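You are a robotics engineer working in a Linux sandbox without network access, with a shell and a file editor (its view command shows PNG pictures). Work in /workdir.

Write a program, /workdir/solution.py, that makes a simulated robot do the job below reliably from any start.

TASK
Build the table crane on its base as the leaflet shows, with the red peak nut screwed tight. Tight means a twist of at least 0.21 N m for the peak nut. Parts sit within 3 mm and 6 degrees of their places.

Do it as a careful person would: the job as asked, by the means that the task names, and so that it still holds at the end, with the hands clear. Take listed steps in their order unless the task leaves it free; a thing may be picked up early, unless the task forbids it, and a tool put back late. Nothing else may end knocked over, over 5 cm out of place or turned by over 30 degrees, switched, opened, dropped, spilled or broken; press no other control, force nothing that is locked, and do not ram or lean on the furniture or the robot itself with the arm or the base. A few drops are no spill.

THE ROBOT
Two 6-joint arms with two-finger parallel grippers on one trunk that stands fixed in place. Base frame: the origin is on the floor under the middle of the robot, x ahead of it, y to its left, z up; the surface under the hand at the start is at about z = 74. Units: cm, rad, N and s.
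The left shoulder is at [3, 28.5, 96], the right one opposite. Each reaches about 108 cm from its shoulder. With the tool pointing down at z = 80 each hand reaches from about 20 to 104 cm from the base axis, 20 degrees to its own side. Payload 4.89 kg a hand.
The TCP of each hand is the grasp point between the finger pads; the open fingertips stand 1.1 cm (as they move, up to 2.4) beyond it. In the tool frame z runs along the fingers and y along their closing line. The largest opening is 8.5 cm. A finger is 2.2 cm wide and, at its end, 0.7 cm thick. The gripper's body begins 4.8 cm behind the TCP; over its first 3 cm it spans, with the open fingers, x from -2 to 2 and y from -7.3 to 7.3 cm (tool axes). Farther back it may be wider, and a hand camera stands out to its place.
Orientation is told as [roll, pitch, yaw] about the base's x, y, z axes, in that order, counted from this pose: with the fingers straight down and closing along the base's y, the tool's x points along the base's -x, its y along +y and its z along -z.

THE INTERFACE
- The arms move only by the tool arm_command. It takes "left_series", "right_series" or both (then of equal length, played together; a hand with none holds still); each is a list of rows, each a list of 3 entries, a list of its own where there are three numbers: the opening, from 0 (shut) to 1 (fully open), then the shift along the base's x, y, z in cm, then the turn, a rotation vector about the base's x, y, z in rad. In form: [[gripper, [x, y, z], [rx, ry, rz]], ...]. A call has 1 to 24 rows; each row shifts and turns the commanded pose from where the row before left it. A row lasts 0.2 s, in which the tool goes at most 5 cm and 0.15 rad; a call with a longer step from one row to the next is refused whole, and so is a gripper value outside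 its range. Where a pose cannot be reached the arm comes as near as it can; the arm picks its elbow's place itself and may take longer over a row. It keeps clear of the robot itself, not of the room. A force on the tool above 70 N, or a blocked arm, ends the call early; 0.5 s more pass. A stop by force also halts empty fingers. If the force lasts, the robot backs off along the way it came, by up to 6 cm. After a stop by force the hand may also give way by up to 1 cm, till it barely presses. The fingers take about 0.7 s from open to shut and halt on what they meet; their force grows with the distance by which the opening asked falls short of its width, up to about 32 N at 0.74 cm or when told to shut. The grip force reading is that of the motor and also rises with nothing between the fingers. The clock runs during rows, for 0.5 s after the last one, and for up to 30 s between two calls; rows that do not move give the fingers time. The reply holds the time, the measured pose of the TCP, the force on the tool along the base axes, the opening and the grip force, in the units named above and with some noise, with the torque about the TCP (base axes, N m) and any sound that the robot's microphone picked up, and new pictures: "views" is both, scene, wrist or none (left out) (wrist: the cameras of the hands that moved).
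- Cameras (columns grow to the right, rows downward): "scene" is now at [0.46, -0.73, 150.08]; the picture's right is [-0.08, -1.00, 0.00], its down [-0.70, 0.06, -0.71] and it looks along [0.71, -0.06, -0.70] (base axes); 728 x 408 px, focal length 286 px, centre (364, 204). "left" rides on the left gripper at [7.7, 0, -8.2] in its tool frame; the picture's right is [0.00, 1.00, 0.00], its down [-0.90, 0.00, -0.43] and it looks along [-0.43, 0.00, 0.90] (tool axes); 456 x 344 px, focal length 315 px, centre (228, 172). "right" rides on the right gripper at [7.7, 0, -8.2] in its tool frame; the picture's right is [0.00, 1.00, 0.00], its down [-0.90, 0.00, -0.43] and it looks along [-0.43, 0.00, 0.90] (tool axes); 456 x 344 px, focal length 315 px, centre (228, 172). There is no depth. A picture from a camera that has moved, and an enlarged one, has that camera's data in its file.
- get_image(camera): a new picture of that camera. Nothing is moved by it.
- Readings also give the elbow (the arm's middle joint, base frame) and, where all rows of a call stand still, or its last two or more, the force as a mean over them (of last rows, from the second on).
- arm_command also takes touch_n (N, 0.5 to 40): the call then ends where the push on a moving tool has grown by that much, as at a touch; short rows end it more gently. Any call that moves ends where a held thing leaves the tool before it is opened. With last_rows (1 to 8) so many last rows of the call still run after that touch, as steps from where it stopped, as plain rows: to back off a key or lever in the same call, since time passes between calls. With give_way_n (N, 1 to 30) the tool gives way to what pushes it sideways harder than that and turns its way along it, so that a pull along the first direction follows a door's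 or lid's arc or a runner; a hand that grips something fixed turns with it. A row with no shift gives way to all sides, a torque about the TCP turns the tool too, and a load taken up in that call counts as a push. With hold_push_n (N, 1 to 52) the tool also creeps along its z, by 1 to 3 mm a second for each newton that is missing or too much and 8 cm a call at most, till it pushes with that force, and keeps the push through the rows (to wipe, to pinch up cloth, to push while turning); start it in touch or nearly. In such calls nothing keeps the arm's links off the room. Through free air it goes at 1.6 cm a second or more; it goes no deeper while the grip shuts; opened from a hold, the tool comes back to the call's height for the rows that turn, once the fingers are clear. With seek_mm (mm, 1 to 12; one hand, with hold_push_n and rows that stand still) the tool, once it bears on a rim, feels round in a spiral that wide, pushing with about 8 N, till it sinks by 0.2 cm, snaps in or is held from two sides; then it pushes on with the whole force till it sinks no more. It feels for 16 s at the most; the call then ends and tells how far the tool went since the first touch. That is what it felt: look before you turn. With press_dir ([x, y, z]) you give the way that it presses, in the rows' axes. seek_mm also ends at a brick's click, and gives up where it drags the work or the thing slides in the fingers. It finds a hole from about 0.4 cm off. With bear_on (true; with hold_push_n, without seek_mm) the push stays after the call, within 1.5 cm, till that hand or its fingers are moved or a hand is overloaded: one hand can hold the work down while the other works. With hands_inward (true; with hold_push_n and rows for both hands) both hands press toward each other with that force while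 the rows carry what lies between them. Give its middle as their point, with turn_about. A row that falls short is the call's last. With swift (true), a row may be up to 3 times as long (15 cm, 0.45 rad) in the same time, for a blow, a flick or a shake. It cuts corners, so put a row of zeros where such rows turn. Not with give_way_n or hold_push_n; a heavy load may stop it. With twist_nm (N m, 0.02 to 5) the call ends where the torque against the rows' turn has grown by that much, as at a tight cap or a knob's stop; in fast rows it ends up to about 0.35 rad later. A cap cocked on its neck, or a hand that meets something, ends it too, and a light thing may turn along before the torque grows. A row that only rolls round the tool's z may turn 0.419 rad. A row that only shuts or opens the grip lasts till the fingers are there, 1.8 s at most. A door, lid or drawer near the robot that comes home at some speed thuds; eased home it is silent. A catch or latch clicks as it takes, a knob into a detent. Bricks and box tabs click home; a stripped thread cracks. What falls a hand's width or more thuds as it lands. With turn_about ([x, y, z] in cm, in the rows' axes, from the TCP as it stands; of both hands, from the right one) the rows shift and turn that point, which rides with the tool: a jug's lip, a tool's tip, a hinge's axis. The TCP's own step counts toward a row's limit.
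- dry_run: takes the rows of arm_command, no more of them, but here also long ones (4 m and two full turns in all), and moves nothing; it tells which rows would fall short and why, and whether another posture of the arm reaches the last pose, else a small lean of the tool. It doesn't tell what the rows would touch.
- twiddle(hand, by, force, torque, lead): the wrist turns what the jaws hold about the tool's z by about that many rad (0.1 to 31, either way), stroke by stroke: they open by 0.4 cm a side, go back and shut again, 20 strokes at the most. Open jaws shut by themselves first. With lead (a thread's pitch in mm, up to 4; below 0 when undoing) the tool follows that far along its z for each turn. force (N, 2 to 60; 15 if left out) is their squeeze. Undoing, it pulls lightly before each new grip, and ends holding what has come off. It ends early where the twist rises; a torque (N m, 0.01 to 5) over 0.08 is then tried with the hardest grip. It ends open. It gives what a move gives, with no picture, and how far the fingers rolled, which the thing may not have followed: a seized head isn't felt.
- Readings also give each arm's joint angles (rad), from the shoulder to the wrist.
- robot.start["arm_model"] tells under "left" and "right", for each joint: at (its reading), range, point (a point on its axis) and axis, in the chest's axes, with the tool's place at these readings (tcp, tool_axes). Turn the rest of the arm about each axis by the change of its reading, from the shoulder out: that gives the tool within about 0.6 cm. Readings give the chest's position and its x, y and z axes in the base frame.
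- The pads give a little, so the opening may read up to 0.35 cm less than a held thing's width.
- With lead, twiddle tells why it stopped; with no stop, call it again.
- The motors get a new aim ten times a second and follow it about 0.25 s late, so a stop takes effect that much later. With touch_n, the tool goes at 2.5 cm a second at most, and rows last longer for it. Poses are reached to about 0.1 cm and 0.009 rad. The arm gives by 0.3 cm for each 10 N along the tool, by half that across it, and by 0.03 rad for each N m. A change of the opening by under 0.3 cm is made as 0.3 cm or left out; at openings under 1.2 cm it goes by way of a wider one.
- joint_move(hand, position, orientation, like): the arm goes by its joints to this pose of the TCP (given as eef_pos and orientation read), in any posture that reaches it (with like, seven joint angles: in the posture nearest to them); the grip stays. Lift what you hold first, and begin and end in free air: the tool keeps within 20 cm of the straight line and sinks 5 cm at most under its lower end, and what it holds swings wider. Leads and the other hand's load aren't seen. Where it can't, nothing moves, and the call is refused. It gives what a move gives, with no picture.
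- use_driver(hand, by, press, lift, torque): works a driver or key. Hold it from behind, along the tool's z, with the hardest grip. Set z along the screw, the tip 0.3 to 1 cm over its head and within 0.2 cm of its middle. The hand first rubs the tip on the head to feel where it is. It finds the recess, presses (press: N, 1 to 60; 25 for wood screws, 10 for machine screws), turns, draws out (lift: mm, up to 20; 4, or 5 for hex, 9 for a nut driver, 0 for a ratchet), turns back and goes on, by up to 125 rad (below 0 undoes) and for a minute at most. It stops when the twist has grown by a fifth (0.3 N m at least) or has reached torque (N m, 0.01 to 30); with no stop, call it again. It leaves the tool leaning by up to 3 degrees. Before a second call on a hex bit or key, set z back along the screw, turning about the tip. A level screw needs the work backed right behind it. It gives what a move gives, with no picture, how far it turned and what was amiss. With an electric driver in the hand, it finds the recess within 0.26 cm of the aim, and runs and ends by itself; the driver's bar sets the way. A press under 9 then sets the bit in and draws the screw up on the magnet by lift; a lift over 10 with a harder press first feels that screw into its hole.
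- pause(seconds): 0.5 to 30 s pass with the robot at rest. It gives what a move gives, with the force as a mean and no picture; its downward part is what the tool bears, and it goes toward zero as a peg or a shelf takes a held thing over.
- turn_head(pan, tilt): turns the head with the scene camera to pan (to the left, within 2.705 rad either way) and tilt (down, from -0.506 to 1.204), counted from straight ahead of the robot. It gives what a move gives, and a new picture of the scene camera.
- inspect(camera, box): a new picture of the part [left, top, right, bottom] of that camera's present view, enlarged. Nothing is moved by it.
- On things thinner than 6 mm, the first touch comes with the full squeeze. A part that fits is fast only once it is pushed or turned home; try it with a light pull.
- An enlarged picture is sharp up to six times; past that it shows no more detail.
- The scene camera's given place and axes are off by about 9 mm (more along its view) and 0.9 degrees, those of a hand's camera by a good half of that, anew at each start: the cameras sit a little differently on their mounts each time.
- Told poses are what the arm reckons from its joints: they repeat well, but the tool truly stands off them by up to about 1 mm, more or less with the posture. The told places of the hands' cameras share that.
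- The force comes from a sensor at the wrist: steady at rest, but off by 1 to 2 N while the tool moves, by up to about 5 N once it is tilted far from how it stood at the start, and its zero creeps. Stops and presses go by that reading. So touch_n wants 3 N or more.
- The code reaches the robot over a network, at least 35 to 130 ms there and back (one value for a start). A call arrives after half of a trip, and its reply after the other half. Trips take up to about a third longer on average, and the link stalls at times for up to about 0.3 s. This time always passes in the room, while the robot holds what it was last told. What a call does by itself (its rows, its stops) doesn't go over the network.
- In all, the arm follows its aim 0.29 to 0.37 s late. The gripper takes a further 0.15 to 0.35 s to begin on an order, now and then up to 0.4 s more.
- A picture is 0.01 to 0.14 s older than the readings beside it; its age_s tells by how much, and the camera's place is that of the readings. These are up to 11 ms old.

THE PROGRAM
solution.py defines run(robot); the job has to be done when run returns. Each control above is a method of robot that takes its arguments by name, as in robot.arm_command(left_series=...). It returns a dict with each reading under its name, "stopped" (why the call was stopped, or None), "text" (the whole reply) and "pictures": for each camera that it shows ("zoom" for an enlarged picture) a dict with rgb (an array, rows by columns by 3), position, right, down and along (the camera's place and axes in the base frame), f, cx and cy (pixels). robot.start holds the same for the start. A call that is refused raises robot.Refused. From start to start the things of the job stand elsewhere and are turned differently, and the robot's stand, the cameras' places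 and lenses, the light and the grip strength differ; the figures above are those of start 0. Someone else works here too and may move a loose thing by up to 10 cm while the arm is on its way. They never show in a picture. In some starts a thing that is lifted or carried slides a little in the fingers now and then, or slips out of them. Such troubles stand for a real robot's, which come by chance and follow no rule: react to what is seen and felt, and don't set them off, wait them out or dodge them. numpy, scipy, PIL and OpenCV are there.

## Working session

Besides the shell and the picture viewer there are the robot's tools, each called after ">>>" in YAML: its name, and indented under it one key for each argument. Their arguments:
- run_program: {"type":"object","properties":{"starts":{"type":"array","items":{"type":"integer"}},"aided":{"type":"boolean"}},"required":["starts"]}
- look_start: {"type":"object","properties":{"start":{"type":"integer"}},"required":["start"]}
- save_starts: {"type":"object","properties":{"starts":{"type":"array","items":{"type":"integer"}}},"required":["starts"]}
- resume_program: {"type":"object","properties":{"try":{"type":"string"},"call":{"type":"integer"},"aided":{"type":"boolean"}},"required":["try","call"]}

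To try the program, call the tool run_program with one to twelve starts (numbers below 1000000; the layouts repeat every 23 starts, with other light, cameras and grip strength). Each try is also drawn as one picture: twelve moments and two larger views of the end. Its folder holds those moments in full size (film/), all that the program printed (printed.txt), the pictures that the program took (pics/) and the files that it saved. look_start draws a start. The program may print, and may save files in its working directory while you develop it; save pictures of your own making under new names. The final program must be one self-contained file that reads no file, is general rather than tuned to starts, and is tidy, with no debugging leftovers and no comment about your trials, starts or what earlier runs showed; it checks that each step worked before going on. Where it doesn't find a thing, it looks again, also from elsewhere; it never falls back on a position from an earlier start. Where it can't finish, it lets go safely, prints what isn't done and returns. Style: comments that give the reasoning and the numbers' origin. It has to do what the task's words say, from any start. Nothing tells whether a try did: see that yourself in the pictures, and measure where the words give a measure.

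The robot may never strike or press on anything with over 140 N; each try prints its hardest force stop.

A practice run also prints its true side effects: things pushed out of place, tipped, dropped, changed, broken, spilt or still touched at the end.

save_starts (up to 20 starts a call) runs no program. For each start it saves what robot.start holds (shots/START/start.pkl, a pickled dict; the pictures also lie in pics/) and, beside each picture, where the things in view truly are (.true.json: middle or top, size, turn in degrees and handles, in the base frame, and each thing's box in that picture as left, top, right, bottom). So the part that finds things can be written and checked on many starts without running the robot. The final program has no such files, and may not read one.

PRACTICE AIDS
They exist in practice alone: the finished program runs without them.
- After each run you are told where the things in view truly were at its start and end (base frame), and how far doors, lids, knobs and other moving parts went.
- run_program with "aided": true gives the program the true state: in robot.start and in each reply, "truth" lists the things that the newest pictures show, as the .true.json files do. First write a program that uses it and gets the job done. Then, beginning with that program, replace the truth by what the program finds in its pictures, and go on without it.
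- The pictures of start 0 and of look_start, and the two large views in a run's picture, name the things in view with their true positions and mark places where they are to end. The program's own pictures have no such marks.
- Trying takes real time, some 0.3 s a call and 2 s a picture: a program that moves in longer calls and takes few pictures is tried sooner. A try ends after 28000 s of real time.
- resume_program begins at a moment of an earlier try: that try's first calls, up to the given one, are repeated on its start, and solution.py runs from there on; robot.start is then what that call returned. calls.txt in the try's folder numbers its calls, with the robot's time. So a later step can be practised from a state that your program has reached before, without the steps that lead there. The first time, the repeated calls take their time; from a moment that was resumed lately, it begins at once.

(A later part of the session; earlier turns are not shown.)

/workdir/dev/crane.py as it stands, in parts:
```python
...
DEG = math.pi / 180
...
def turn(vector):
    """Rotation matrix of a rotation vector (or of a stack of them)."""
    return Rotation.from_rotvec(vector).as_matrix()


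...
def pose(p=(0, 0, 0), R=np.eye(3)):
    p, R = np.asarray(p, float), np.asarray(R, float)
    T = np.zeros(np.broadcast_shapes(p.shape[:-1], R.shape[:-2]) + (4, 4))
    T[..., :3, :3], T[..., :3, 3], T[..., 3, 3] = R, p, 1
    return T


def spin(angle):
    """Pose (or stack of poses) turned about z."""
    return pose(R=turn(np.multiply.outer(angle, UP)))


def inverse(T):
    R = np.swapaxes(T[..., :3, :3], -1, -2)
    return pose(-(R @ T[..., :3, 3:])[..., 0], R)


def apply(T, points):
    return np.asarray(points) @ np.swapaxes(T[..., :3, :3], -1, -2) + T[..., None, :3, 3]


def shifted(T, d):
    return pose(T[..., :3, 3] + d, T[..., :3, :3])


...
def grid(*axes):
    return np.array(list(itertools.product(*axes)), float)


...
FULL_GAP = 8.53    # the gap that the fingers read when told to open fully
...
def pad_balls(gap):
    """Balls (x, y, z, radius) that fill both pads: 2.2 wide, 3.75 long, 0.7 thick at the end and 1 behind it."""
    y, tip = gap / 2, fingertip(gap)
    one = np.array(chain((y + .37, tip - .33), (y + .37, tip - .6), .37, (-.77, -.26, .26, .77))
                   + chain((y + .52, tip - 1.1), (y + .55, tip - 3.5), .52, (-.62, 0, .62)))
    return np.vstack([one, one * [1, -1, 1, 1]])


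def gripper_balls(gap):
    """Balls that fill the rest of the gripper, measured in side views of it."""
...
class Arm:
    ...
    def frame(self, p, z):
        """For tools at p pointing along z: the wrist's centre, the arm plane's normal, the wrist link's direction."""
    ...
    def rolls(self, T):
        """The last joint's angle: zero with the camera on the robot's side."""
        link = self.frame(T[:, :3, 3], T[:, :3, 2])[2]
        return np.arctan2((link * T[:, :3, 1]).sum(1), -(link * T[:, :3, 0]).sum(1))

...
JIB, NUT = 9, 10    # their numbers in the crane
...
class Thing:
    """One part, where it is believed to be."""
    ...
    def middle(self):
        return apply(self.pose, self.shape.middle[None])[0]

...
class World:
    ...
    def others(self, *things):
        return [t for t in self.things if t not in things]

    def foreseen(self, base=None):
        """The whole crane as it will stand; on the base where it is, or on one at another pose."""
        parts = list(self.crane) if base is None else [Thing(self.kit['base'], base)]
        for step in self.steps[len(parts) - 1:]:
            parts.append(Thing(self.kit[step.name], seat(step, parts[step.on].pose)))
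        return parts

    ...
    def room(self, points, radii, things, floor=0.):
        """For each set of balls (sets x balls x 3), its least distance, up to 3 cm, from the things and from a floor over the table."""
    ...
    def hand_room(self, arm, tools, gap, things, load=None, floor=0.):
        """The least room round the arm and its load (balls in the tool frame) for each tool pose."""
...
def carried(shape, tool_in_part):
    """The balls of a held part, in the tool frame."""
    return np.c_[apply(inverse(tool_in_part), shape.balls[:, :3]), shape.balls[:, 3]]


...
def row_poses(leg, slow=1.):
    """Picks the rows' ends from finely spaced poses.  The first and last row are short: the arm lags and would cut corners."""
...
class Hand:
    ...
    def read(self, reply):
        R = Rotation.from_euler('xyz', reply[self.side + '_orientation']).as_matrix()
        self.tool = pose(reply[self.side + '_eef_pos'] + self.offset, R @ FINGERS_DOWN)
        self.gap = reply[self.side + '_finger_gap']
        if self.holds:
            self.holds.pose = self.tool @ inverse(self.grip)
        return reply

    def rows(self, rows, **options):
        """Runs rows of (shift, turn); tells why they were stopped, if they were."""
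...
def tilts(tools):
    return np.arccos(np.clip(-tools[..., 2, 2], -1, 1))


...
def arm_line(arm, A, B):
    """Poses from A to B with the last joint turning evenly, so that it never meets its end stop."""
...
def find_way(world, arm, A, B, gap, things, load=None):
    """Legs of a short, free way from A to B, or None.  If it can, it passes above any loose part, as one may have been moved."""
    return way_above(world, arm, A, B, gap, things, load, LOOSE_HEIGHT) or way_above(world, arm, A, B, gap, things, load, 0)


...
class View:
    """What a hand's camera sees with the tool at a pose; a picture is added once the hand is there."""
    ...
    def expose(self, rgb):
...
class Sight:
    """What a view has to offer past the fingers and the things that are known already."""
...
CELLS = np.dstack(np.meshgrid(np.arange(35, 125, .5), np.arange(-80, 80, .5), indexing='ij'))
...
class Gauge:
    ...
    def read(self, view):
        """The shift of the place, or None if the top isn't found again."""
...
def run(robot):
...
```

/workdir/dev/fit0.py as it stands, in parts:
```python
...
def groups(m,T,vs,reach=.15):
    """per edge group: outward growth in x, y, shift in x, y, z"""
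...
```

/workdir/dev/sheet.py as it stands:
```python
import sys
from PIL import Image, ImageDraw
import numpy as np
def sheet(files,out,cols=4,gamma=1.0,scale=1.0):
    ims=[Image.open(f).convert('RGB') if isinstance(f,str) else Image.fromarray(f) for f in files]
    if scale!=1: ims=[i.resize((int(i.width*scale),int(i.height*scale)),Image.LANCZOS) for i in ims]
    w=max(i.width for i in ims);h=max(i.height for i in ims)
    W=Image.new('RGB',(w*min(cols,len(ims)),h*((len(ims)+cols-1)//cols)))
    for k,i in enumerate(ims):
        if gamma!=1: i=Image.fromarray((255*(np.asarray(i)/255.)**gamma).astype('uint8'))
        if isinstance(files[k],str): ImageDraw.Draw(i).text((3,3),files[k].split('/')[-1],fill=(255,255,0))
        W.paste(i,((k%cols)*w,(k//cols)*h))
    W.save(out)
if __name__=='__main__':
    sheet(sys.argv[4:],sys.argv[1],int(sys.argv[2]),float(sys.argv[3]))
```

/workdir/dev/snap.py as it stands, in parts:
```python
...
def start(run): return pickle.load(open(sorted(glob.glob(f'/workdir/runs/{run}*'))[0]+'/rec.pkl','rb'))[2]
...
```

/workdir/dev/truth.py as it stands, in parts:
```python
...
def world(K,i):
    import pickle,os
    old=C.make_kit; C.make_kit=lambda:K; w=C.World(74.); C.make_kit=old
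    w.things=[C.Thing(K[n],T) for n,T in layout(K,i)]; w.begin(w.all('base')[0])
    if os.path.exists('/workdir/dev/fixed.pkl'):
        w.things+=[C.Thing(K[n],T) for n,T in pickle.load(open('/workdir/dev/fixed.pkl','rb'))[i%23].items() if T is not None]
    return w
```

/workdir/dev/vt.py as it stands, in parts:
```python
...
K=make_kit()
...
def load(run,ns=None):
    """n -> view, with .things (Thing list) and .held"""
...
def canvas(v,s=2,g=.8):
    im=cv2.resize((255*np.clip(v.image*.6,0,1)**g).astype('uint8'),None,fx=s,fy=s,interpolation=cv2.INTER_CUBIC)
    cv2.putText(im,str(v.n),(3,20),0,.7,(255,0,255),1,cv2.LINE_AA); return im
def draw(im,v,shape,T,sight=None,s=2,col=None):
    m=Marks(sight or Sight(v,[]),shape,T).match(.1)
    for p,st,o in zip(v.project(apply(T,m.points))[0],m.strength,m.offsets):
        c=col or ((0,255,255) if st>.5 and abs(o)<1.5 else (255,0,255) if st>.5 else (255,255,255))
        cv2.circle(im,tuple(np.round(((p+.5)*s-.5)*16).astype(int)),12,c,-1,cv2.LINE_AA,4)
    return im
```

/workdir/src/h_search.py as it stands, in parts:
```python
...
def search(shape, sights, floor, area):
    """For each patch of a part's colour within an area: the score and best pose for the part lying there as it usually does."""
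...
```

```bash
cd /workdir && for n in 431 434 436 438 440; do cat runs/029_start72/pics/${n}_left.json; echo; done; cat dev/vt.py x.sh; sed -n 1,60p dev/replay.py
```

```text
{"position": [79.54, 12.27, 106.73], "right": [0.9922, 0.1239, -0.0071], "down": [0.1148, -0.8952, 0.4306], "along": [0.047, -0.428, -0.9025], "f": 314.6, "cx": 228.0, "cy": 172.0, "age_s": 0.043}
{"position": [79.57, 12.21, 112.67], "right": [0.9924, 0.1235, -0.0058], "down": [0.1142, -0.8974, 0.4261], "along": [0.0474, -0.4234, -0.9046], "f": 314.6, "cx": 228.0, "cy": 172.0, "age_s": 0.03}
{"position": [65.97, 11.59, 107.4], "right": [0.6587, 0.359, 0.6613], "down": [-0.0776, -0.8417, 0.5343], "along": [0.7484, -0.4032, -0.5266], "f": 314.6, "cx": 228.0, "cy": 172.0, "age_s": 0.031}
{"position": [75.42, 20.43, 88.9], "right": [0.7115, 0.7027, 0.0006], "down": [0.4933, -0.5001, 0.7118], "along": [0.5004, -0.5061, -0.7024], "f": 314.6, "cx": 228.0, "cy": 172.0, "age_s": 0.048}
{"position": [70.83, 15.6, 108.09], "right": [0.2001, 0.9798, 0.0028], "down": [0.882, -0.1814, 0.4348], "along": [0.4266, -0.0846, -0.9004], "f": 314.6, "cx": 228.0, "cy": 172.0, "age_s": 0.026}
"""Development only: views from recorded runs."""
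import sys; sys.path.insert(0,'/workdir/dev')
from crane import *
import crane,rec,truth,pickle,time,copy
from sheet import sheet
np.set_printoptions(precision=3,suppress=True,linewidth=200)
K=make_kit()
class FH: pass
def load(run,ns=None):
    """n -> view, with .things (Thing list) and .held"""
    L=rec.load(run); S=L[0][2]; H={}
    for side in('left','right'): H[side]=Hand(type('R',(),{'start':S}),side)
    V={};n=0
    for i,(name,k,r,tag) in enumerate(L[1:]):
        if name=='note': note=k; continue
        n+=1
        if name=='get_image' and (ns is None or n in ns):
            _,side,tool,gap,things,mount,table=note; h=copy.copy(H[side]); h.tool,h.gap,h.mount=tool,gap,mount
            v=View(h,tool,gap).expose(r['pictures'][side]['rgb']); H[side].white=h.white; v.tag=tag; v.n=n; v.table=table; v.rgb=r['pictures'][side]['rgb']
            v.things=[Thing(K[a],b) for a,b,c in things]; v.held=next((t for t,x in zip(v.things,things) if x[2]),None); v.truth=r.get('truth'); V[n]=v
    return V
def canvas(v,s=2,g=.8):
    im=cv2.resize((255*np.clip(v.image*.6,0,1)**g).astype('uint8'),None,fx=s,fy=s,interpolation=cv2.INTER_CUBIC)
    cv2.putText(im,str(v.n),(3,20),0,.7,(255,0,255),1,cv2.LINE_AA); return im
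def draw(im,v,shape,T,sight=None,s=2,col=None):
    m=Marks(sight or Sight(v,[]),shape,T).match(.1)
    for p,st,o in zip(v.project(apply(T,m.points))[0],m.strength,m.offsets):
        c=col or ((0,255,255) if st>.5 and abs(o)<1.5 else (255,0,255) if st>.5 else (255,255,255))
        cv2.circle(im,tuple(np.round(((p+.5)*s-.5)*16).astype(int)),12,c,-1,cv2.LINE_AA,4)
    return im
#!/bin/bash
# runs a scratch script from stdin with the dev helpers
cat > /workdir/dev/scratch_$$.py; cd /workdir/dev; python scratch_$$.py "$@"; rm scratch_$$.py
"""Development only: runs the program against the recorded replies of a try."""
import sys; sys.path.insert(0,'/workdir/dev')
import numpy as np, rec, crane as C, harness, os, time
class End(BaseException): pass
class Fake:
    class Refused(Exception): pass
    def __init__(s,run,upto=10**9):
        L=[x for x in rec.load(run) if x[0]!='note']; s.start=L[0][2]; s.L=L[1:]; s.n=0; s.t=0; s.upto=upto
    def __getattr__(s,name):
        def call(**k):
            if s.n>=min(len(s.L),s.upto): raise End('end')
            nm,kk,r,tag=s.L[s.n]
            if nm!=name: raise End('call %d: %s instead of %s'%(s.n+1,name,nm))
            s.n+=1; s.t=r.get('t',s.t)
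            if r.get('refused'): raise s.Refused(r['refused'])
            return r
        return call
def replay(run,upto=10**9,quiet=0):
    r=Fake(run,upto); t0=time.process_time()
    def note(*a):
        if r.n>=quiet: print('%3d %5.0f cpu%4.0f '%(r.n,r.t,time.process_time()-t0)+' '.join(map(harness.fmt,a)))
    C.note=note
    b=C.Builder(r)
    try: b.build()
    except End as e: print('END',e)
    except C.Trouble as e: print('TROUBLE',e)
    return b
if __name__=='__main__':
    replay(sys.argv[1],*map(int,sys.argv[2:]))
```

>>> save_starts:
  starts: [72]

```text
shots/72: start.pkl, pics/000_scene.true.json, pics/000_right.true.json, pics/000_left.true.json
```

```bash
cd /workdir && cat > dev/k72.py <<'EOF'
from vt import *
import json
class FR: start=pickle.load(open('/workdir/shots/72/start.pkl','rb'))
h=Hand(FR,'left')
def tool(n):
    j=json.load(open('/workdir/runs/029_start72/pics/%d_left.json'%n))
    return pose(j['position'],Rotation.from_matrix(np.array([j[k] for k in('right','down','along')]).T).as_matrix())@inverse(h.mount)
A,B=tool(436),tool(438)
w=truth.world(K,3); w.insets=CELLS[...,0]-57; w.spots=grid(np.arange(62,92,2.),np.arange(-44,45,2.))
base=w.crane[0]; base.pose=shifted(spin(-83*DEG),[81.3,-4,74])
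fixed=[t for t in w.things if t.shape.name in('leaflet','stand')]
w.crane=w.foreseen()[:15]; w.things=w.crane+fixed+[Thing(K['counterweight'],shifted(spin(-44*DEG),[83,12.6,74]))]
EOF
./x.sh <<'EOF'
from k72 import *
print(A[:3,3],tilts(A)/DEG,B[:3,3],tilts(B)/DEG,h.arm.rolls(np.array([A,B])))
legs=find_way(w,h.arm,A,B,FULL_GAP,w.things)
print(len(legs),[l[-1,:3,3] for l in legs])
for l in legs:
    print('leg',len(l),'rows',len(row_poses(l)))
    P=row_poses(l)
    for T in P:
        rooms={t.shape.name+str(i):w.hand_room(h.arm,T[None],FULL_GAP,[t],floor=-99)[0] for i,t in enumerate(w.things)}
        k=min(rooms,key=rooms.get)
        print(T[:3,3],'tilt %.0f roll %.2f'%(tilts(T)/DEG,h.arm.rolls(T[None])[0]),k,'%.2f'%rooms[k],'across %.2f'%abs(T[:3,2]@h.arm.frame(T[None,:3,3],T[None,:3,2])[1][0]))
EOF
```

```text
[ 73.617   4.467 103.641] 45.23929503878786 [82.382 13.376 83.888] 19.85140685240272 [0.895 0.631]
1 [array([82.382, 13.376, 83.888])]
leg 21 rows 7
[ 74.214   5.074 102.295] tilt 43 roll 0.88 base0 3.00 across 0.25
[75.864  6.75  98.578] tilt 38 roll 0.83 base0 3.00 across 0.14
[77.421  8.333 95.069] tilt 33 roll 0.78 jib9 2.07 across 0.04
[78.921  9.858 91.687] tilt 28 roll 0.73 jib9 1.96 across 0.05
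[80.394 11.355 88.369] tilt 24 roll 0.69 jib9 1.55 across 0.12
[81.864 12.85  85.055] tilt 21 roll 0.65 jib9 1.80 across 0.19
[82.382 13.376 83.888] tilt 20 roll 0.63 jib9 2.61 across 0.21
```

```bash
cd /workdir && ./x.sh <<'EOF'
from k72 import *
l=arm_line(h.arm,A,B); jib=w.crane[JIB]
for T in l[::2]:
    o=[]
    for gap in(8.5,6,3.8):
        balls=np.vstack([pad_balls(gap),gripper_balls(gap)]); c,r=h.arm.balls(T[None])
        P=np.vstack([apply(T,balls[:,:3]),c[0]]); R=np.r_[balls[:,3],r]
        d=w.room(P[:,None],R[:,None],w.crane[5:],-99); k=d.argmin()
        o.append('%.2f %s'%(d[k],apply(inverse(T),P[k:k+1])[0].round(1)))
    print(T[:3,3].round(1),*o)
# picture 436 against the model
import json
from PIL import Image
ims=[]
for n in(434,436):
    hh=copy.copy(h); T=tool(n); hh.tool=T; rgb=np.array(Image.open('/workdir/runs/029_start72/pics/%d_left.png'%n).convert('RGB'))
    v=View(hh,T,8.5 if n==436 else 3.8).expose(rgb); v.n=n; im=canvas(v)
    for t in w.crane: draw(im,v,t.shape,t.pose,Sight(v,w.others(t)),col=(0,255,255))
    ims.append(im)
sheet(ims,'/workdir/pics/o.png',2)
EOF
```

```text
[ 73.6   4.5 103.6] 3.00 [-0.8  4.6  0.8] 3.00 [-0.8  3.4  1.6] 3.00 [-0.8  2.3  1.9]
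[ 74.5   5.4 101.7] 3.00 [-0.8  4.6  0.8] 3.00 [-0.8  3.4  1.6] 3.00 [-0.8  2.3  1.9]
[75.4  6.2 99.7] 3.00 [-0.8  4.6  0.8] 3.00 [-0.8  3.4  1.6] 2.12 [-0.8  2.3  1.9]
[76.2  7.1 97.7] 3.00 [-0.8  4.6  0.8] 2.25 [-0.8  3.4  1.6] 1.63 [-0.8  2.3  1.9]
[77.1  8.  95.7] 2.32 [-0.8  4.6  0.8] 1.02 [-0.8  3.4  1.6] 0.21 [-0.8  2.3  1.9]
[78.   8.9 93.8] 2.46 [-0.8  4.6  0.8] 1.63 [-0.8  3.4  1.6] 1.24 [-0.8  2.3  1.7]
[78.9  9.8 91.8] 2.27 [-0.9 -1.5 -5.9] 1.88 [-1.3 -3.3 -3.2] 0.99 [-1.3 -2.5 -2. ]
[79.8 10.7 89.8] 1.79 [-0.9 -1.5 -5.9] 1.38 [-1.3 -3.  -3.9] 1.30 [-1.3 -2.2 -3.6]
[80.6 11.6 87.8] 1.64 [-4.3 -0.8 -9. ] 1.64 [-4.3 -0.8 -9. ] 1.64 [-4.3 -0.8 -9. ]
[81.5 12.5 85.9] 1.65 [-4.3 -0.8 -9. ] 1.65 [-4.3 -0.8 -9. ] 1.65 [-4.3 -0.8 -9. ]
[82.4 13.4 83.9] 2.86 [-4.3 -0.8 -9. ] 2.86 [-4.3 -0.8 -9. ] 2.86 [-4.3 -0.8 -9. ]
```

View /workdir/pics/o.png

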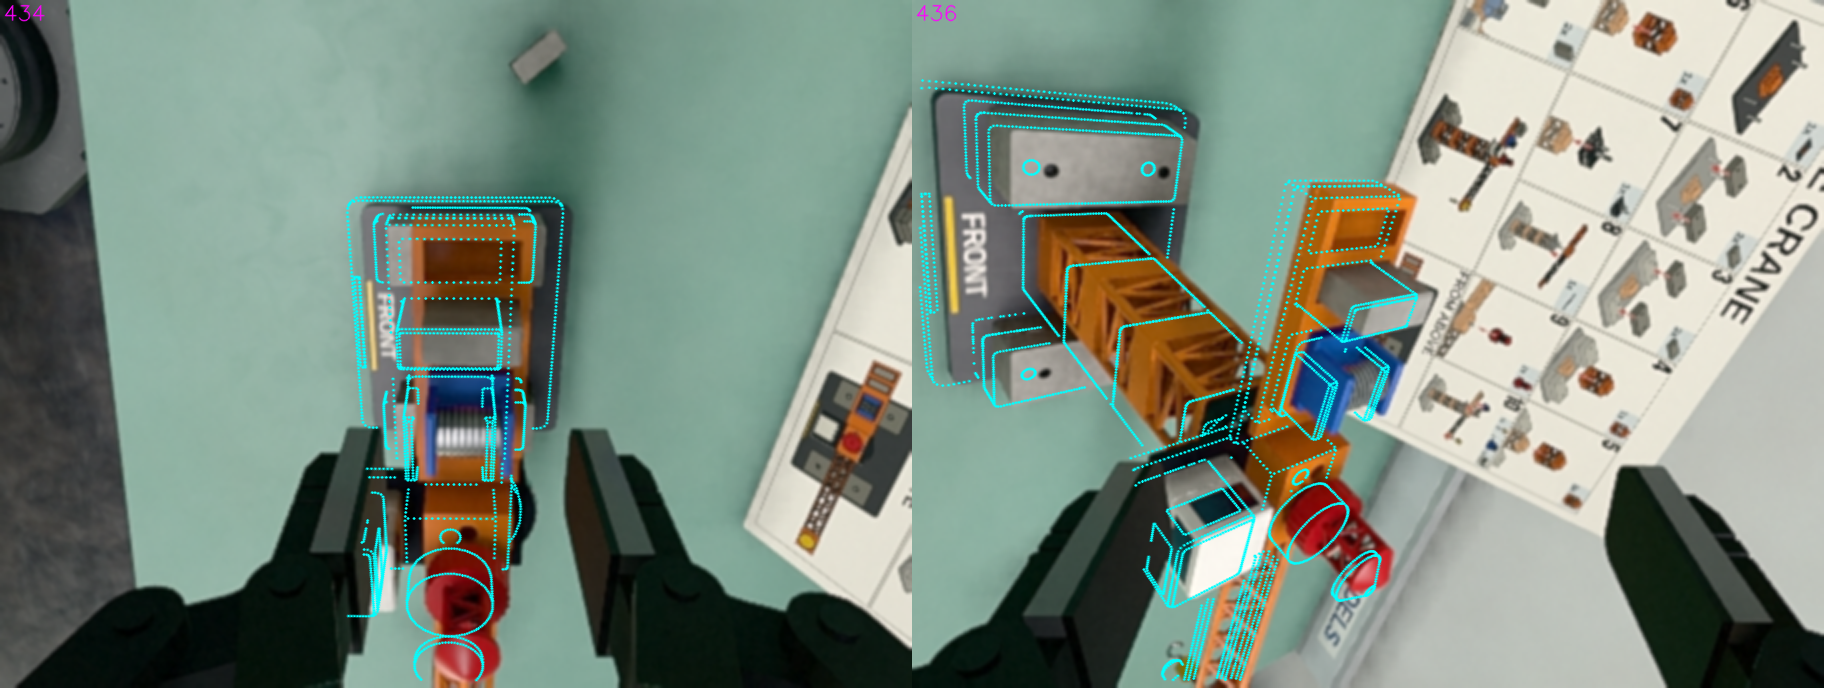

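```bash
cd /workdir && cat > dev/near.py <<'EOF'
"""how near the commanded ways came to the tower: near.py RUNPREFIX..."""
from vt import *
import glob
def scan(run):
    L=rec.load(run); S=L[0][2]; H={s:Hand(type('R',(),{'start':S}),s) for s in('left','right')}; w=World.__new__(World); w.table=74.
    notes=[(i,x[1]) for i,x in enumerate(L) if x[0]=='note']; n=0; out=[]
    for i,(name,k,r,tag) in enumerate(L):
        if name in('note','start','skip'): continue
        n+=1
        if name=='arm_command' and 'touch_n' not in k and 'twist_nm' not in k:
            side='left' if 'left_series' in k else 'right'; h=H[side]; rows=k[side+'_series']
            before=[x for j,x in notes if j<i]; after=[x for j,x in notes if j>i]
            if before and after and len(rows)>3:
                T=h.tool; P=[T]
                for g,d,a in rows:
                    for _ in range(4): T=pose(T[:3,3]+np.array(d)/4,turn(np.array(a)/4)@T[:3,:3]); P.append(T)
                P=np.array(P); nx=after[0]; load=None
                tower=[Thing(K[a],b) for a,b,c in nx[4] if not c and a not in('leaflet','stand') and Thing(K[a],b).middle[2]>80]
                held=[(a,b) for a,b,c in nx[4] if c]
                if held and rows[0][0]==0 and nx[1]==side: load=carried(K[held[0][0]],inverse(held[0][1])@nx[2])
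                g0,g1=h.gap,r[side+'_finger_gap']
                if tower:
                    wide=w.hand_room(h.arm,P,max(g0,g1),tower,load,-99); allg=np.min([w.hand_room(h.arm,P,g,tower,load,-99) for g in np.linspace(g0,g1,3)],0)
                    away=np.linalg.norm(P[:,None,:3,3]-P[[0,-1],:3,3],axis=2).min(1); m=away>5
                    if m.any(): out.append((run[:11],n,round(wide[m].min(),2),round(allg[m].min(),2),round(g0,1),round(g1,1),held[0][0] if load is not None else ''))
        if 'refused' not in r:
            for h in H.values(): h.read(r)
    return out
O=[x for p in sys.argv[1:] for d in sorted(glob.glob('/workdir/runs/%s*'%p)) for x in scan(d.split('/')[-1])]
a=np.array([x[2:4] for x in O]); print(len(O),'ways; room with the wide gap <1,1.3,1.6,2,2.5,2.9:',[(a[:,0]<t).sum() for t in(1,1.3,1.6,2,2.5,2.9)],' all gaps:',[(a[:,1]<t).sum() for t in(1,1.3,1.6,2,2.5,2.9)])
for x in sorted(O,key=lambda x:x[3])[:30]: print(*x)
EOF
timeout 570 python dev/near.py 026 027 028
```

```text
Traceback (most recent call last):
  File "/workdir/dev/near.py", line 29, in <module>
    O=[x for p in sys.argv[1:] for d in sorted(glob.glob('/workdir/runs/%s*'%p)) for x in scan(d.split('/')[-1])]
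                                                                                          ~~~~^^^^^^^^^^^^^^^^^^
  File "/workdir/dev/near.py", line 27, in scan
    for h in H.values(): h.read(r)
                         ~~~~~~^^^
  File "/workdir/dev/crane.py", line 745, in read
    R = Rotation.from_euler('xyz', reply[self.side + '_orientation']).as_matrix()
                                   ~~~~~^^^^^^^^^^^^^^^^^^^^^^^^^^^^
KeyError: 'left_orientation'
```

```bash
cd /workdir && python - <<'EOF'
import glob
d='/workdir/runs/029_start20/'
P=sorted(glob.glob(d+'pics/*.png'))[3:]
C=[l.split() for l in open(d+'calls.txt') if 'get_image' in l]
for p,c in list(zip(P,C))[52:100]: print(p.split('/')[-1][:-4],c[0],c[1],end='; ')
EOF
```

```text
194_right 161 351.1; 196_right 163 353.9; 203_right 169 363.7; 205_right 171 366.0; 211_right 177 375.7; 213_right 179 378.0; 220_right 185 387.8; 222_right 187 390.1; 228_right 193 399.8; 230_right 195 401.9; 237_right 201 411.6; 239_right 203 413.6; 245_right 209 423.3; 248_right 211 425.4; 254_right 217 438.3; 258_right 221 446.1; 261_right 223 450.6; 263_right 225 454.5; 265_right 227 457.2; 267_right 229 460.6; 270_right 232 468.2; 275_right 236 477.7; 277_right 238 479.6; 283_right 244 493.1; 286_right 247 501.5; 292_right 252 515.3; 296_right 256 522.6; 299_right 259 531.1; 305_right 264 543.1; 309_right 268 550.3; 311_right 270 553.4; 317_right 275 564.6; 319_right 277 566.2; 326_right 283 615.7; 330_right 286 649.2; 334_right 289 691.4; 338_right 292 733.1; 341_right 295 760.9; 344_right 298 764.5; 346_right 300 767.5; 348_right 302 770.9; 356_right 309 784.8; 358_right 311 787.7; 361_left 314 797.1; 365_left 318 805.9; 367_left 320 807.5; 370_left 323 812.1; 372_left 325 814.6; 
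```

```bash
cd /workdir && sed -i "s/if 'refused' not in r:/if 'left_orientation' in r and 'right_orientation' in r:/" dev/near.py && timeout 570 python dev/near.py 026 027 028; cd runs/029_start20/pics; ls | grep png | sed -n 50,58p | tr '\n' ' '; python /workdir/dev/sheet.py /workdir/pics/o.png 4 1.0 $(ls *.png | awk -F_ '$1>=180 && $1<=299' | sed -n '1,4p;5p;7p;13p;15,24p;27p;29p;31p' | head -20) && echo ok
```

```text
847 ways; room with the wide gap <1,1.3,1.6,2,2.5,2.9: [np.int64(3), np.int64(41), np.int64(102), np.int64(170), np.int64(230), np.int64(275)]  all gaps: [np.int64(10), np.int64(47), np.int64(108), np.int64(179), np.int64(237), np.int64(278)]
027_start54 278 1.53 -0.71 8.5 3.4 
026_start49 339 1.57 0.18 8.5 3.8 
028_start61 296 1.8 0.39 8.5 3.8 
026_start49 136 1.0 0.87 5.3 6.3 
026_start52 259 0.87 0.87 2.6 2.6 winch
027_start56 158 0.99 0.88 5.3 6.4 
027_start55 350 0.93 0.93 2.8 2.8 counterweight
028_start64 171 1.19 0.96 5.3 6.4 
026_start50 165 1.24 0.99 5.4 6.4 
027_start57 140 1.03 0.99 5.3 6.3 
028_start64 285 1.02 1.02 3.0 3.0 cab
028_start62 275 1.03 1.03 2.3 2.3 hook
026_start50 354 1.07 1.07 2.8 2.8 counterweight
028_start62 161 1.07 1.07 4.0 3.7 
028_start69 162 1.08 1.07 4.0 3.7 
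026_start52 257 1.08 1.08 2.6 2.6 winch
028_start64 320 2.33 1.09 8.5 3.8 
028_start62 137 1.1 1.1 5.3 5.3 deck
026_start52 200 1.12 1.12 2.7 2.7 nut
026_start52 276 1.13 1.13 3.0 3.0 cab
028_start64 158 1.13 1.13 5.3 5.3 
027_start58 134 1.23 1.14 5.3 6.4 
028_start65 147 1.2 1.15 6.4 4.0 
026_start46 184 1.16 1.16 2.8 2.8 nut
027_start57 153 1.36 1.17 6.3 4.0 
026_start53 305 1.18 1.18 2.8 2.8 counterweight
028_start62 120 1.18 1.18 5.3 5.3 
026_start48 282 1.19 1.19 2.8 2.7 nut
028_start62 146 1.19 1.19 6.4 4.0 
026_start48 249 1.2 1.2 2.8 0.0 
173_right.png 177_right.png 179_right.png 185_right.png 187_right.png 192_right.png 194_right.png 196_right.png 203_right.png ok
```

View /workdir/pics/o.png

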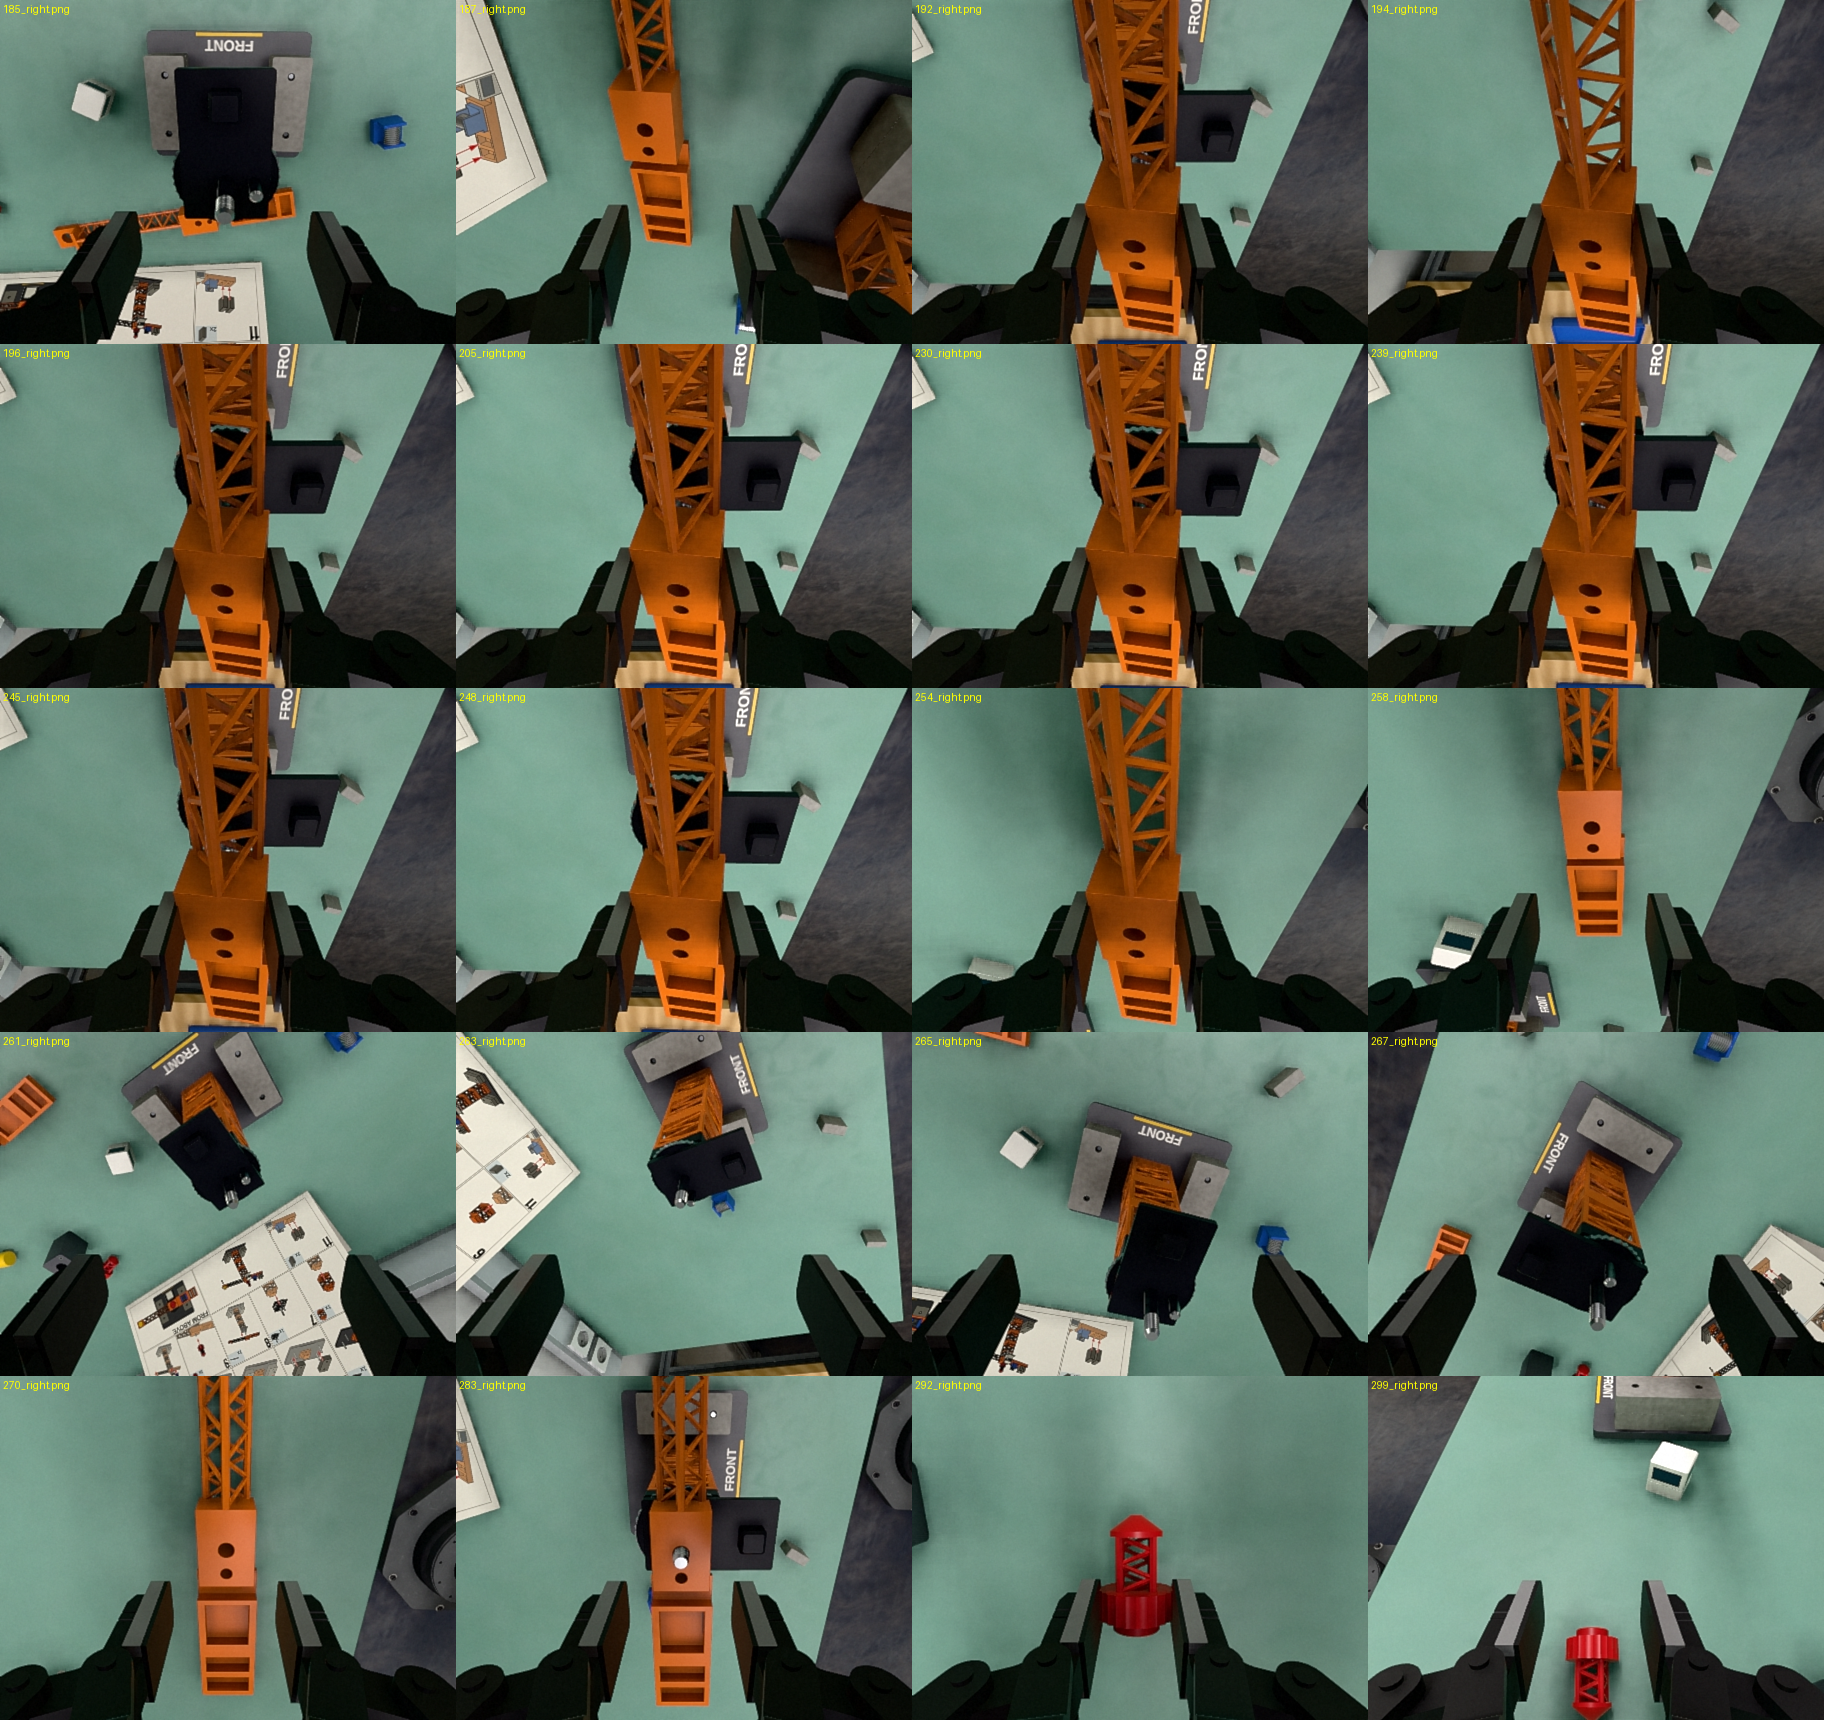

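```bash
cd /workdir && sed -n 1,22p src/h_search.py && sed -n 88,135p src/h_search.py && python - <<'EOF'
import glob,re,collections
D=collections.defaultdict(list)
for f in sorted(glob.glob('/workdir/runs/0[12]*/notes.txt')):
    if f.split('/')[3][:3]<'016': continue
    L=open(f).read().splitlines(); last=None
    for i,l in enumerate(L):
        m=re.search(r' move (\w+) (\w+) (\w+) (\S+) (\S+) (\S+) ?(\w*)',l)
        if m: mv=m.groups()
        m=re.search(r' gap (\S+) (\S+)',l)
        if m and not mv[6]:
            g,w=map(float,m.groups()); ih=[]
            for x in L[i+1:]:
                if ' move ' in x: break
                if ' in hand ' in x: ih.append(x)
            if ih and g>.4:
                g2=float(ih[0].split()[-1]); D[mv[1]].append(g2-w)
                if abs(g-w)>.1 or abs(g2-w)>.07: print(f.split('/')[3],mv[1:6],'gap',g,w,'|',ih[0][15:],len(ih))
import numpy as np
for k,v in D.items(): print(k,len(v),np.percentile(v,[0,5,50,95,100]).round(2))
EOF
```

```text
# ---------------------------------------------------------------- searching

# How far a fit may shift and turn a part: along x, y and z, then about them.
RESTING = np.array([1, 1, .05, .02, .02, .3])        # on a known floor
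LAID = np.array([1, 1, .03, .006, .006, .3])         # in a known rest on the table
LEANING = np.array([1, 1, 1, .3, .3, .3])
IN_HAND = np.array([.3, .1, .3, .02, .15, .02])      # held; in the tool's axes
SLID = np.array([.005, .1, .3, .005, .003, .005])    # held, and only slid down the pads
ASIDE = np.array([.02, .1, .05, .005, .003, .005])   # held, and taken a little off its middle
GOOD = .5      # a true pose scores 0.6 to 0.95
SURE = .78     # a wrong one doesn't score as much as this
ABSENT = .36   # an empty place scores less than this
# The table as far as the arms reach, in cells of 0.5 cm.
CELLS = np.dstack(np.meshgrid(np.arange(35, 125, .5), np.arange(-80, 80, .5), indexing='ij'))


@functools.lru_cache(None)
def leanings(shape):
    """A part's rests, and poses like them for directions 25 degrees apart that may point down."""
    k = np.arange(66) + .5
    z, angle = 1 - k / 33, k * math.pi * (3 - math.sqrt(5))
    poses = list(shape.rests)
        turned = nudged(T, np.array([0, 0, 0, 0, angle, 0]), pivot, axes)
        marks = Marks(sight, shape, turned)
        if len(marks.points):
            pixels = np.clip(view.project(apply(turned, marks.points) + (shifts @ axes.T)[:, None])[0], 0, view.size - 1)
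            pixels[..., 1] += np.round(np.arctan2(*marks.normals.T[::-1]) * 8 / math.pi) % 8 * view.size[1]
            scores = sample(maps, pixels) @ marks.lengths / marks.lengths.sum()
            found.append((scores.max(), shifted(turned, axes @ shifts[scores.argmax()])))
    return [T for _, T in sorted(found, key=first)[-count:]]


def find_in_hand(shape, T, sights):
    """The score and pose of a held part that was at T, from views with one tool pose.

    They leave its distance in doubt by 0.15 cm, which is worse than the grip was known.  So the part is taken to have
    stayed, or to have slid straight down, unless another pose scores clearly better.  Nothing makes it rise.
    """
    axes = sights[0].view.tool[:3, :3]
    level = unit(np.cross(axes[:, 1], UP))
    plumb = np.c_[level, axes[:, 1], np.cross(level, axes[:, 1])]

    def moved(P):
        return Thing(shape, P).middle - Thing(shape, T).middle

    found = [(.025 * down, fit(shape, shifted(T, -down * UP), sights, SLID, (.2, .12, .08), plumb)) for down in (0, .3, .6, .9)]
    for down in (0, .3, .6):
        P = fit(shape, shifted(T, -down * UP), sights, ASIDE, (.2, .12, .08), plumb)
        found.append((.05 * abs(moved(P)[2]) + 4 * (moved(P) @ level) ** 2, P))
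    for start in [T] + slid_poses(shape, T, sights[0]):
        P = fit(shape, start, sights, IN_HAND, (.25, .15, .08), axes)
        found.append((.07 + .03 * apart(P, T)[0] + .15 * apart(P, T)[1], P))
    scores = [judge(shape, P, sights, True, True)[0] for _, P in found]
    k = np.argmax([score - handicap - .3 * max(moved(P)[2] - .1, 0) for score, (handicap, P) in zip(scores, found)])
    return scores[k], found[k][1]


def find_leaning(shape, T, sights):
    """The best score and pose for a part that leans on the rim of its seat at T."""
    starts = [shifted(T @ pose(R=turn(angle * axis)), .3 * UP) for angle in (-.4, -.2, .2, .4) for axis in np.eye(3)[:2]]
    poses = [fit(shape, start, sights, LEANING / 3) for start in starts]
    return max(((judge(shape, P, sights, True)[0], P) for P in poses), key=first)


class Gauge:
    """Tells how far the crane's top has given way at the next place since a first view.

    Pressed beside the tower's axis, the deck and all on it tip as one on the edge of the last mast.
    """

017_start1 ('jib', 'True', '2.01', '0.00', '10.00') gap 3.2 3.0 | in hand jib 0.84 [0.05 -0.13 0.28] [-4.44 -1.33 0.44] 3.20 3
017_start10 ('jib', 'False', '2.45', '20.00', '22.27') gap 3.16 3.0 | in hand jib 0.83 [0.32 0.07 0.67] [2.35 -10.88 0.66] 3.12 1
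020_start14 ('jib', 'True', '2.64', '40.00', '41.03') gap 3.25 3.0 | in hand jib 0.86 [-0.02 0.04 0.32] [1.65 0.22 -0.84] 3.04 3
022_start33 ('jib', 'False', '2.40', '20.00', '22.27') gap 3.25 3.0 | in hand jib 0.63 [-0.16 0.02 0.53] [0.09 -0.08 -0.08] 3.16 2
022_start41 ('hook', 'False', '1.63', '80.00', '0.37') gap 2.31 2.4 | in hand hook 0.93 [-0.03 0.03 0.00] [-0.02 0.05 0.12] 2.31 1
026_start48 ('deck', 'False', '5.72', '170.00', '44.94') gap 5.24 5.36 | in hand deck 0.51 [0.20 0.00 0.18] [-0.03 0.02 0.06] 5.24 2
027_start55 ('hook', 'False', '1.50', '80.00', '0.16') gap 2.32 2.4 | in hand hook 0.94 [-0.01 0.00 -0.01] [0.00 0.07 0.03] 2.32 1
027_start56 ('jib', 'False', '2.44', '20.00', '22.27') gap 3.24 3.0 | in hand jib 0.60 [-0.22 0.01 0.61] [0.15 0.02 -0.12] 3.19 2
027_start56 ('nut', 'False', '4.75', '110.00', '9.59') gap 2.69 2.78 | in hand nut 0.76 [0.00 -0.02 0.02] [-0.03 -0.04 -0.05] 2.69 1
027_start56 ('nut', 'False', '1.83', '40.00', '60.33') gap 2.69 2.78 | in hand nut 0.75 [0.03 -0.00 0.04] [0.03 -0.05 -0.02] 2.69 1
027_start60 ('jib', 'True', '2.62', '40.00', '41.03') gap 3.24 3.0 | in hand jib 0.67 [0.12 -0.01 0.15] [0.32 0.08 0.01] 3.08 7
028_start60 ('jib', 'True', '2.70', '40.00', '41.03') gap 3.24 3.0 | in hand jib 0.74 [-0.06 0.03 0.31] [2.15 0.27 -0.68] 3.08 3
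slab 151 [-0.02 -0.01  0.    0.01  0.05]
hook 49 [-0.09 -0.07 -0.05 -0.02  0.  ]
mast 114 [-0.05 -0.05 -0.03 -0.02  0.01]
deck 40 [-0.12 -0.02  0.    0.04  0.05]
jib 49 [-0.01 -0.01  0.    0.14  0.2 ]
nut 92 [-0.09 -0.06 -0.02  0.03  0.03]
winch 39 [-0.02 -0.01  0.    0.01  0.05]
cab 43 [-0.01 -0.01  0.    0.01  0.01]
counterweight 85 [-0.01 -0.01  0.    0.02  0.05]
```

```bash
cd /workdir && python - <<'EOF'
import glob,re,collections,numpy as np
R=[];runs=0
for f in sorted(glob.glob('/workdir/runs/0[12]*/notes.txt')):
    if f.split('/')[3][:3]<'016': continue
    runs+=1
    L=open(f).read().splitlines(); seq=[]
    def flush():
        if seq:
            a=seq[1] if len(seq)>1 and (np.linalg.norm(seq[0][1])+2*np.radians(np.linalg.norm(seq[0][2]))>.18) else seq[0]
            R.append((f.split('/')[3],mv,a[0],a[1],a[2]))
    for l in L:
        m=re.search(r' move (\w+) (\w+) (\w+)',l)
        if m: flush(); seq=[]; mv=m.groups()
        m=re.search(r'in hand \w+ (\S+) \[(.*?)\] \[(.*?)\]',l)
        if m: seq.append((float(m[1]),np.array(m[2].split(),float),np.array(m[3].split(),float)))
    flush()
d=np.array([np.linalg.norm(r[3]) for r in R]); a=np.array([np.linalg.norm(r[4]) for r in R])
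print(runs,len(R),[(t,int((d>t).sum())) for t in(.2,.4,.6,.8,1,1.2)],[(t,int((a>t).sum())) for t in(2,4,6,8,12)])
for r in sorted(R,key=lambda r:-np.linalg.norm(r[3])-.1*np.linalg.norm(r[4]))[:24]: print(*r)
EOF
```

```text
53 677 [(0.2, 42), (0.4, 17), (0.6, 6), (0.8, 2), (1, 1), (1.2, 1)] [(2, 13), (4, 4), (6, 1), (8, 1), (12, 0)]
017_start10 ('right', 'jib', 'False') 0.83 [0.32 0.07 0.67] [  2.35 -10.88   0.66]
026_start48 ('right', 'mast', 'True') 0.91 [-0.01 -0.05  1.31] [-2.37 -0.02 -0.12]
017_start4 ('left', 'counterweight', 'True') 0.73 [-0.38  0.04 -0.73] [ 0.01 -1.88 -0.07]
022_start42 ('right', 'mast', 'True') 0.84 [0.05 0.01 0.74] [ 0.77  0.38 -0.33]
027_start55 ('right', 'mast', 'True') 0.87 [ 0.   -0.    0.71] [-1.07  0.03  0.3 ]
028_start64 ('right', 'jib', 'True') 0.91 [0.17 0.02 0.27] [ 0.19 -4.2   0.04]
017_start10 ('right', 'nut', 'False') 0.86 [ 0.19 -0.01 -0.09] [ 1.95 -4.51  0.74]
017_start1 ('right', 'jib', 'True') 0.89 [-0.04 -0.14  0.  ] [-5.2   1.41 -0.45]
027_start56 ('right', 'jib', 'False') 0.59 [-0.22  0.01  0.62] [ 0.16  0.03 -0.07]
017_start10 ('right', 'nut', 'False') 0.83 [ 0.21  0.03 -0.19] [ 1.45 -3.38 -0.23]
020_start16 ('right', 'mast', 'True') 0.89 [0.02 0.04 0.5 ] [-0.82 -0.21  0.41]
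020_start14 ('left', 'jib', 'True') 0.86 [-0.04  0.04  0.36] [ 1.96  0.14 -1.07]
028_start60 ('left', 'jib', 'True') 0.75 [-0.06  0.04  0.32] [ 2.27  0.27 -0.75]
020_start16 ('right', 'mast', 'True') 0.87 [0.   0.06 0.5 ] [-0.11 -0.23  0.28]
017_start10 ('left', 'counterweight', 'False') 0.76 [0.   0.02 0.21] [ 2.2  -1.51 -1.9 ]
027_start55 ('left', 'slab', 'True') 0.95 [-0.01 -0.03  0.51] [-0.    0.13 -0.12]
022_start33 ('right', 'jib', 'False') 0.64 [-0.12  0.01  0.49] [ 0.18 -0.13 -0.08]
026_start48 ('right', 'deck', 'False') 0.79 [ 0.1  -0.02  0.11] [-0.26 -0.71  3.62]
026_start52 ('left', 'winch', 'True') 0.86 [-0.    0.05  0.49] [ 0.2  -0.01 -0.13]
017_start6 ('left', 'nut', 'False') 0.81 [-0.02  0.08  0.23] [ 2.06 -0.24 -1.76]
028_start60 ('left', 'slab', 'True') 0.96 [ 0.01 -0.    0.47] [ 0.14 -0.23 -0.12]
026_start50 ('left', 'mast', 'True') 0.87 [-0.01 -0.01  0.41] [ 0.73  0.35 -0.37]
020_start16 ('left', 'slab', 'True') 0.94 [-0.01  0.    0.46] [ 0.06  0.17 -0.27]
020_start9 ('right', 'mast', 'True') 0.82 [-0.01 -0.06  0.39] [-0.79  0.32  0.14]
```

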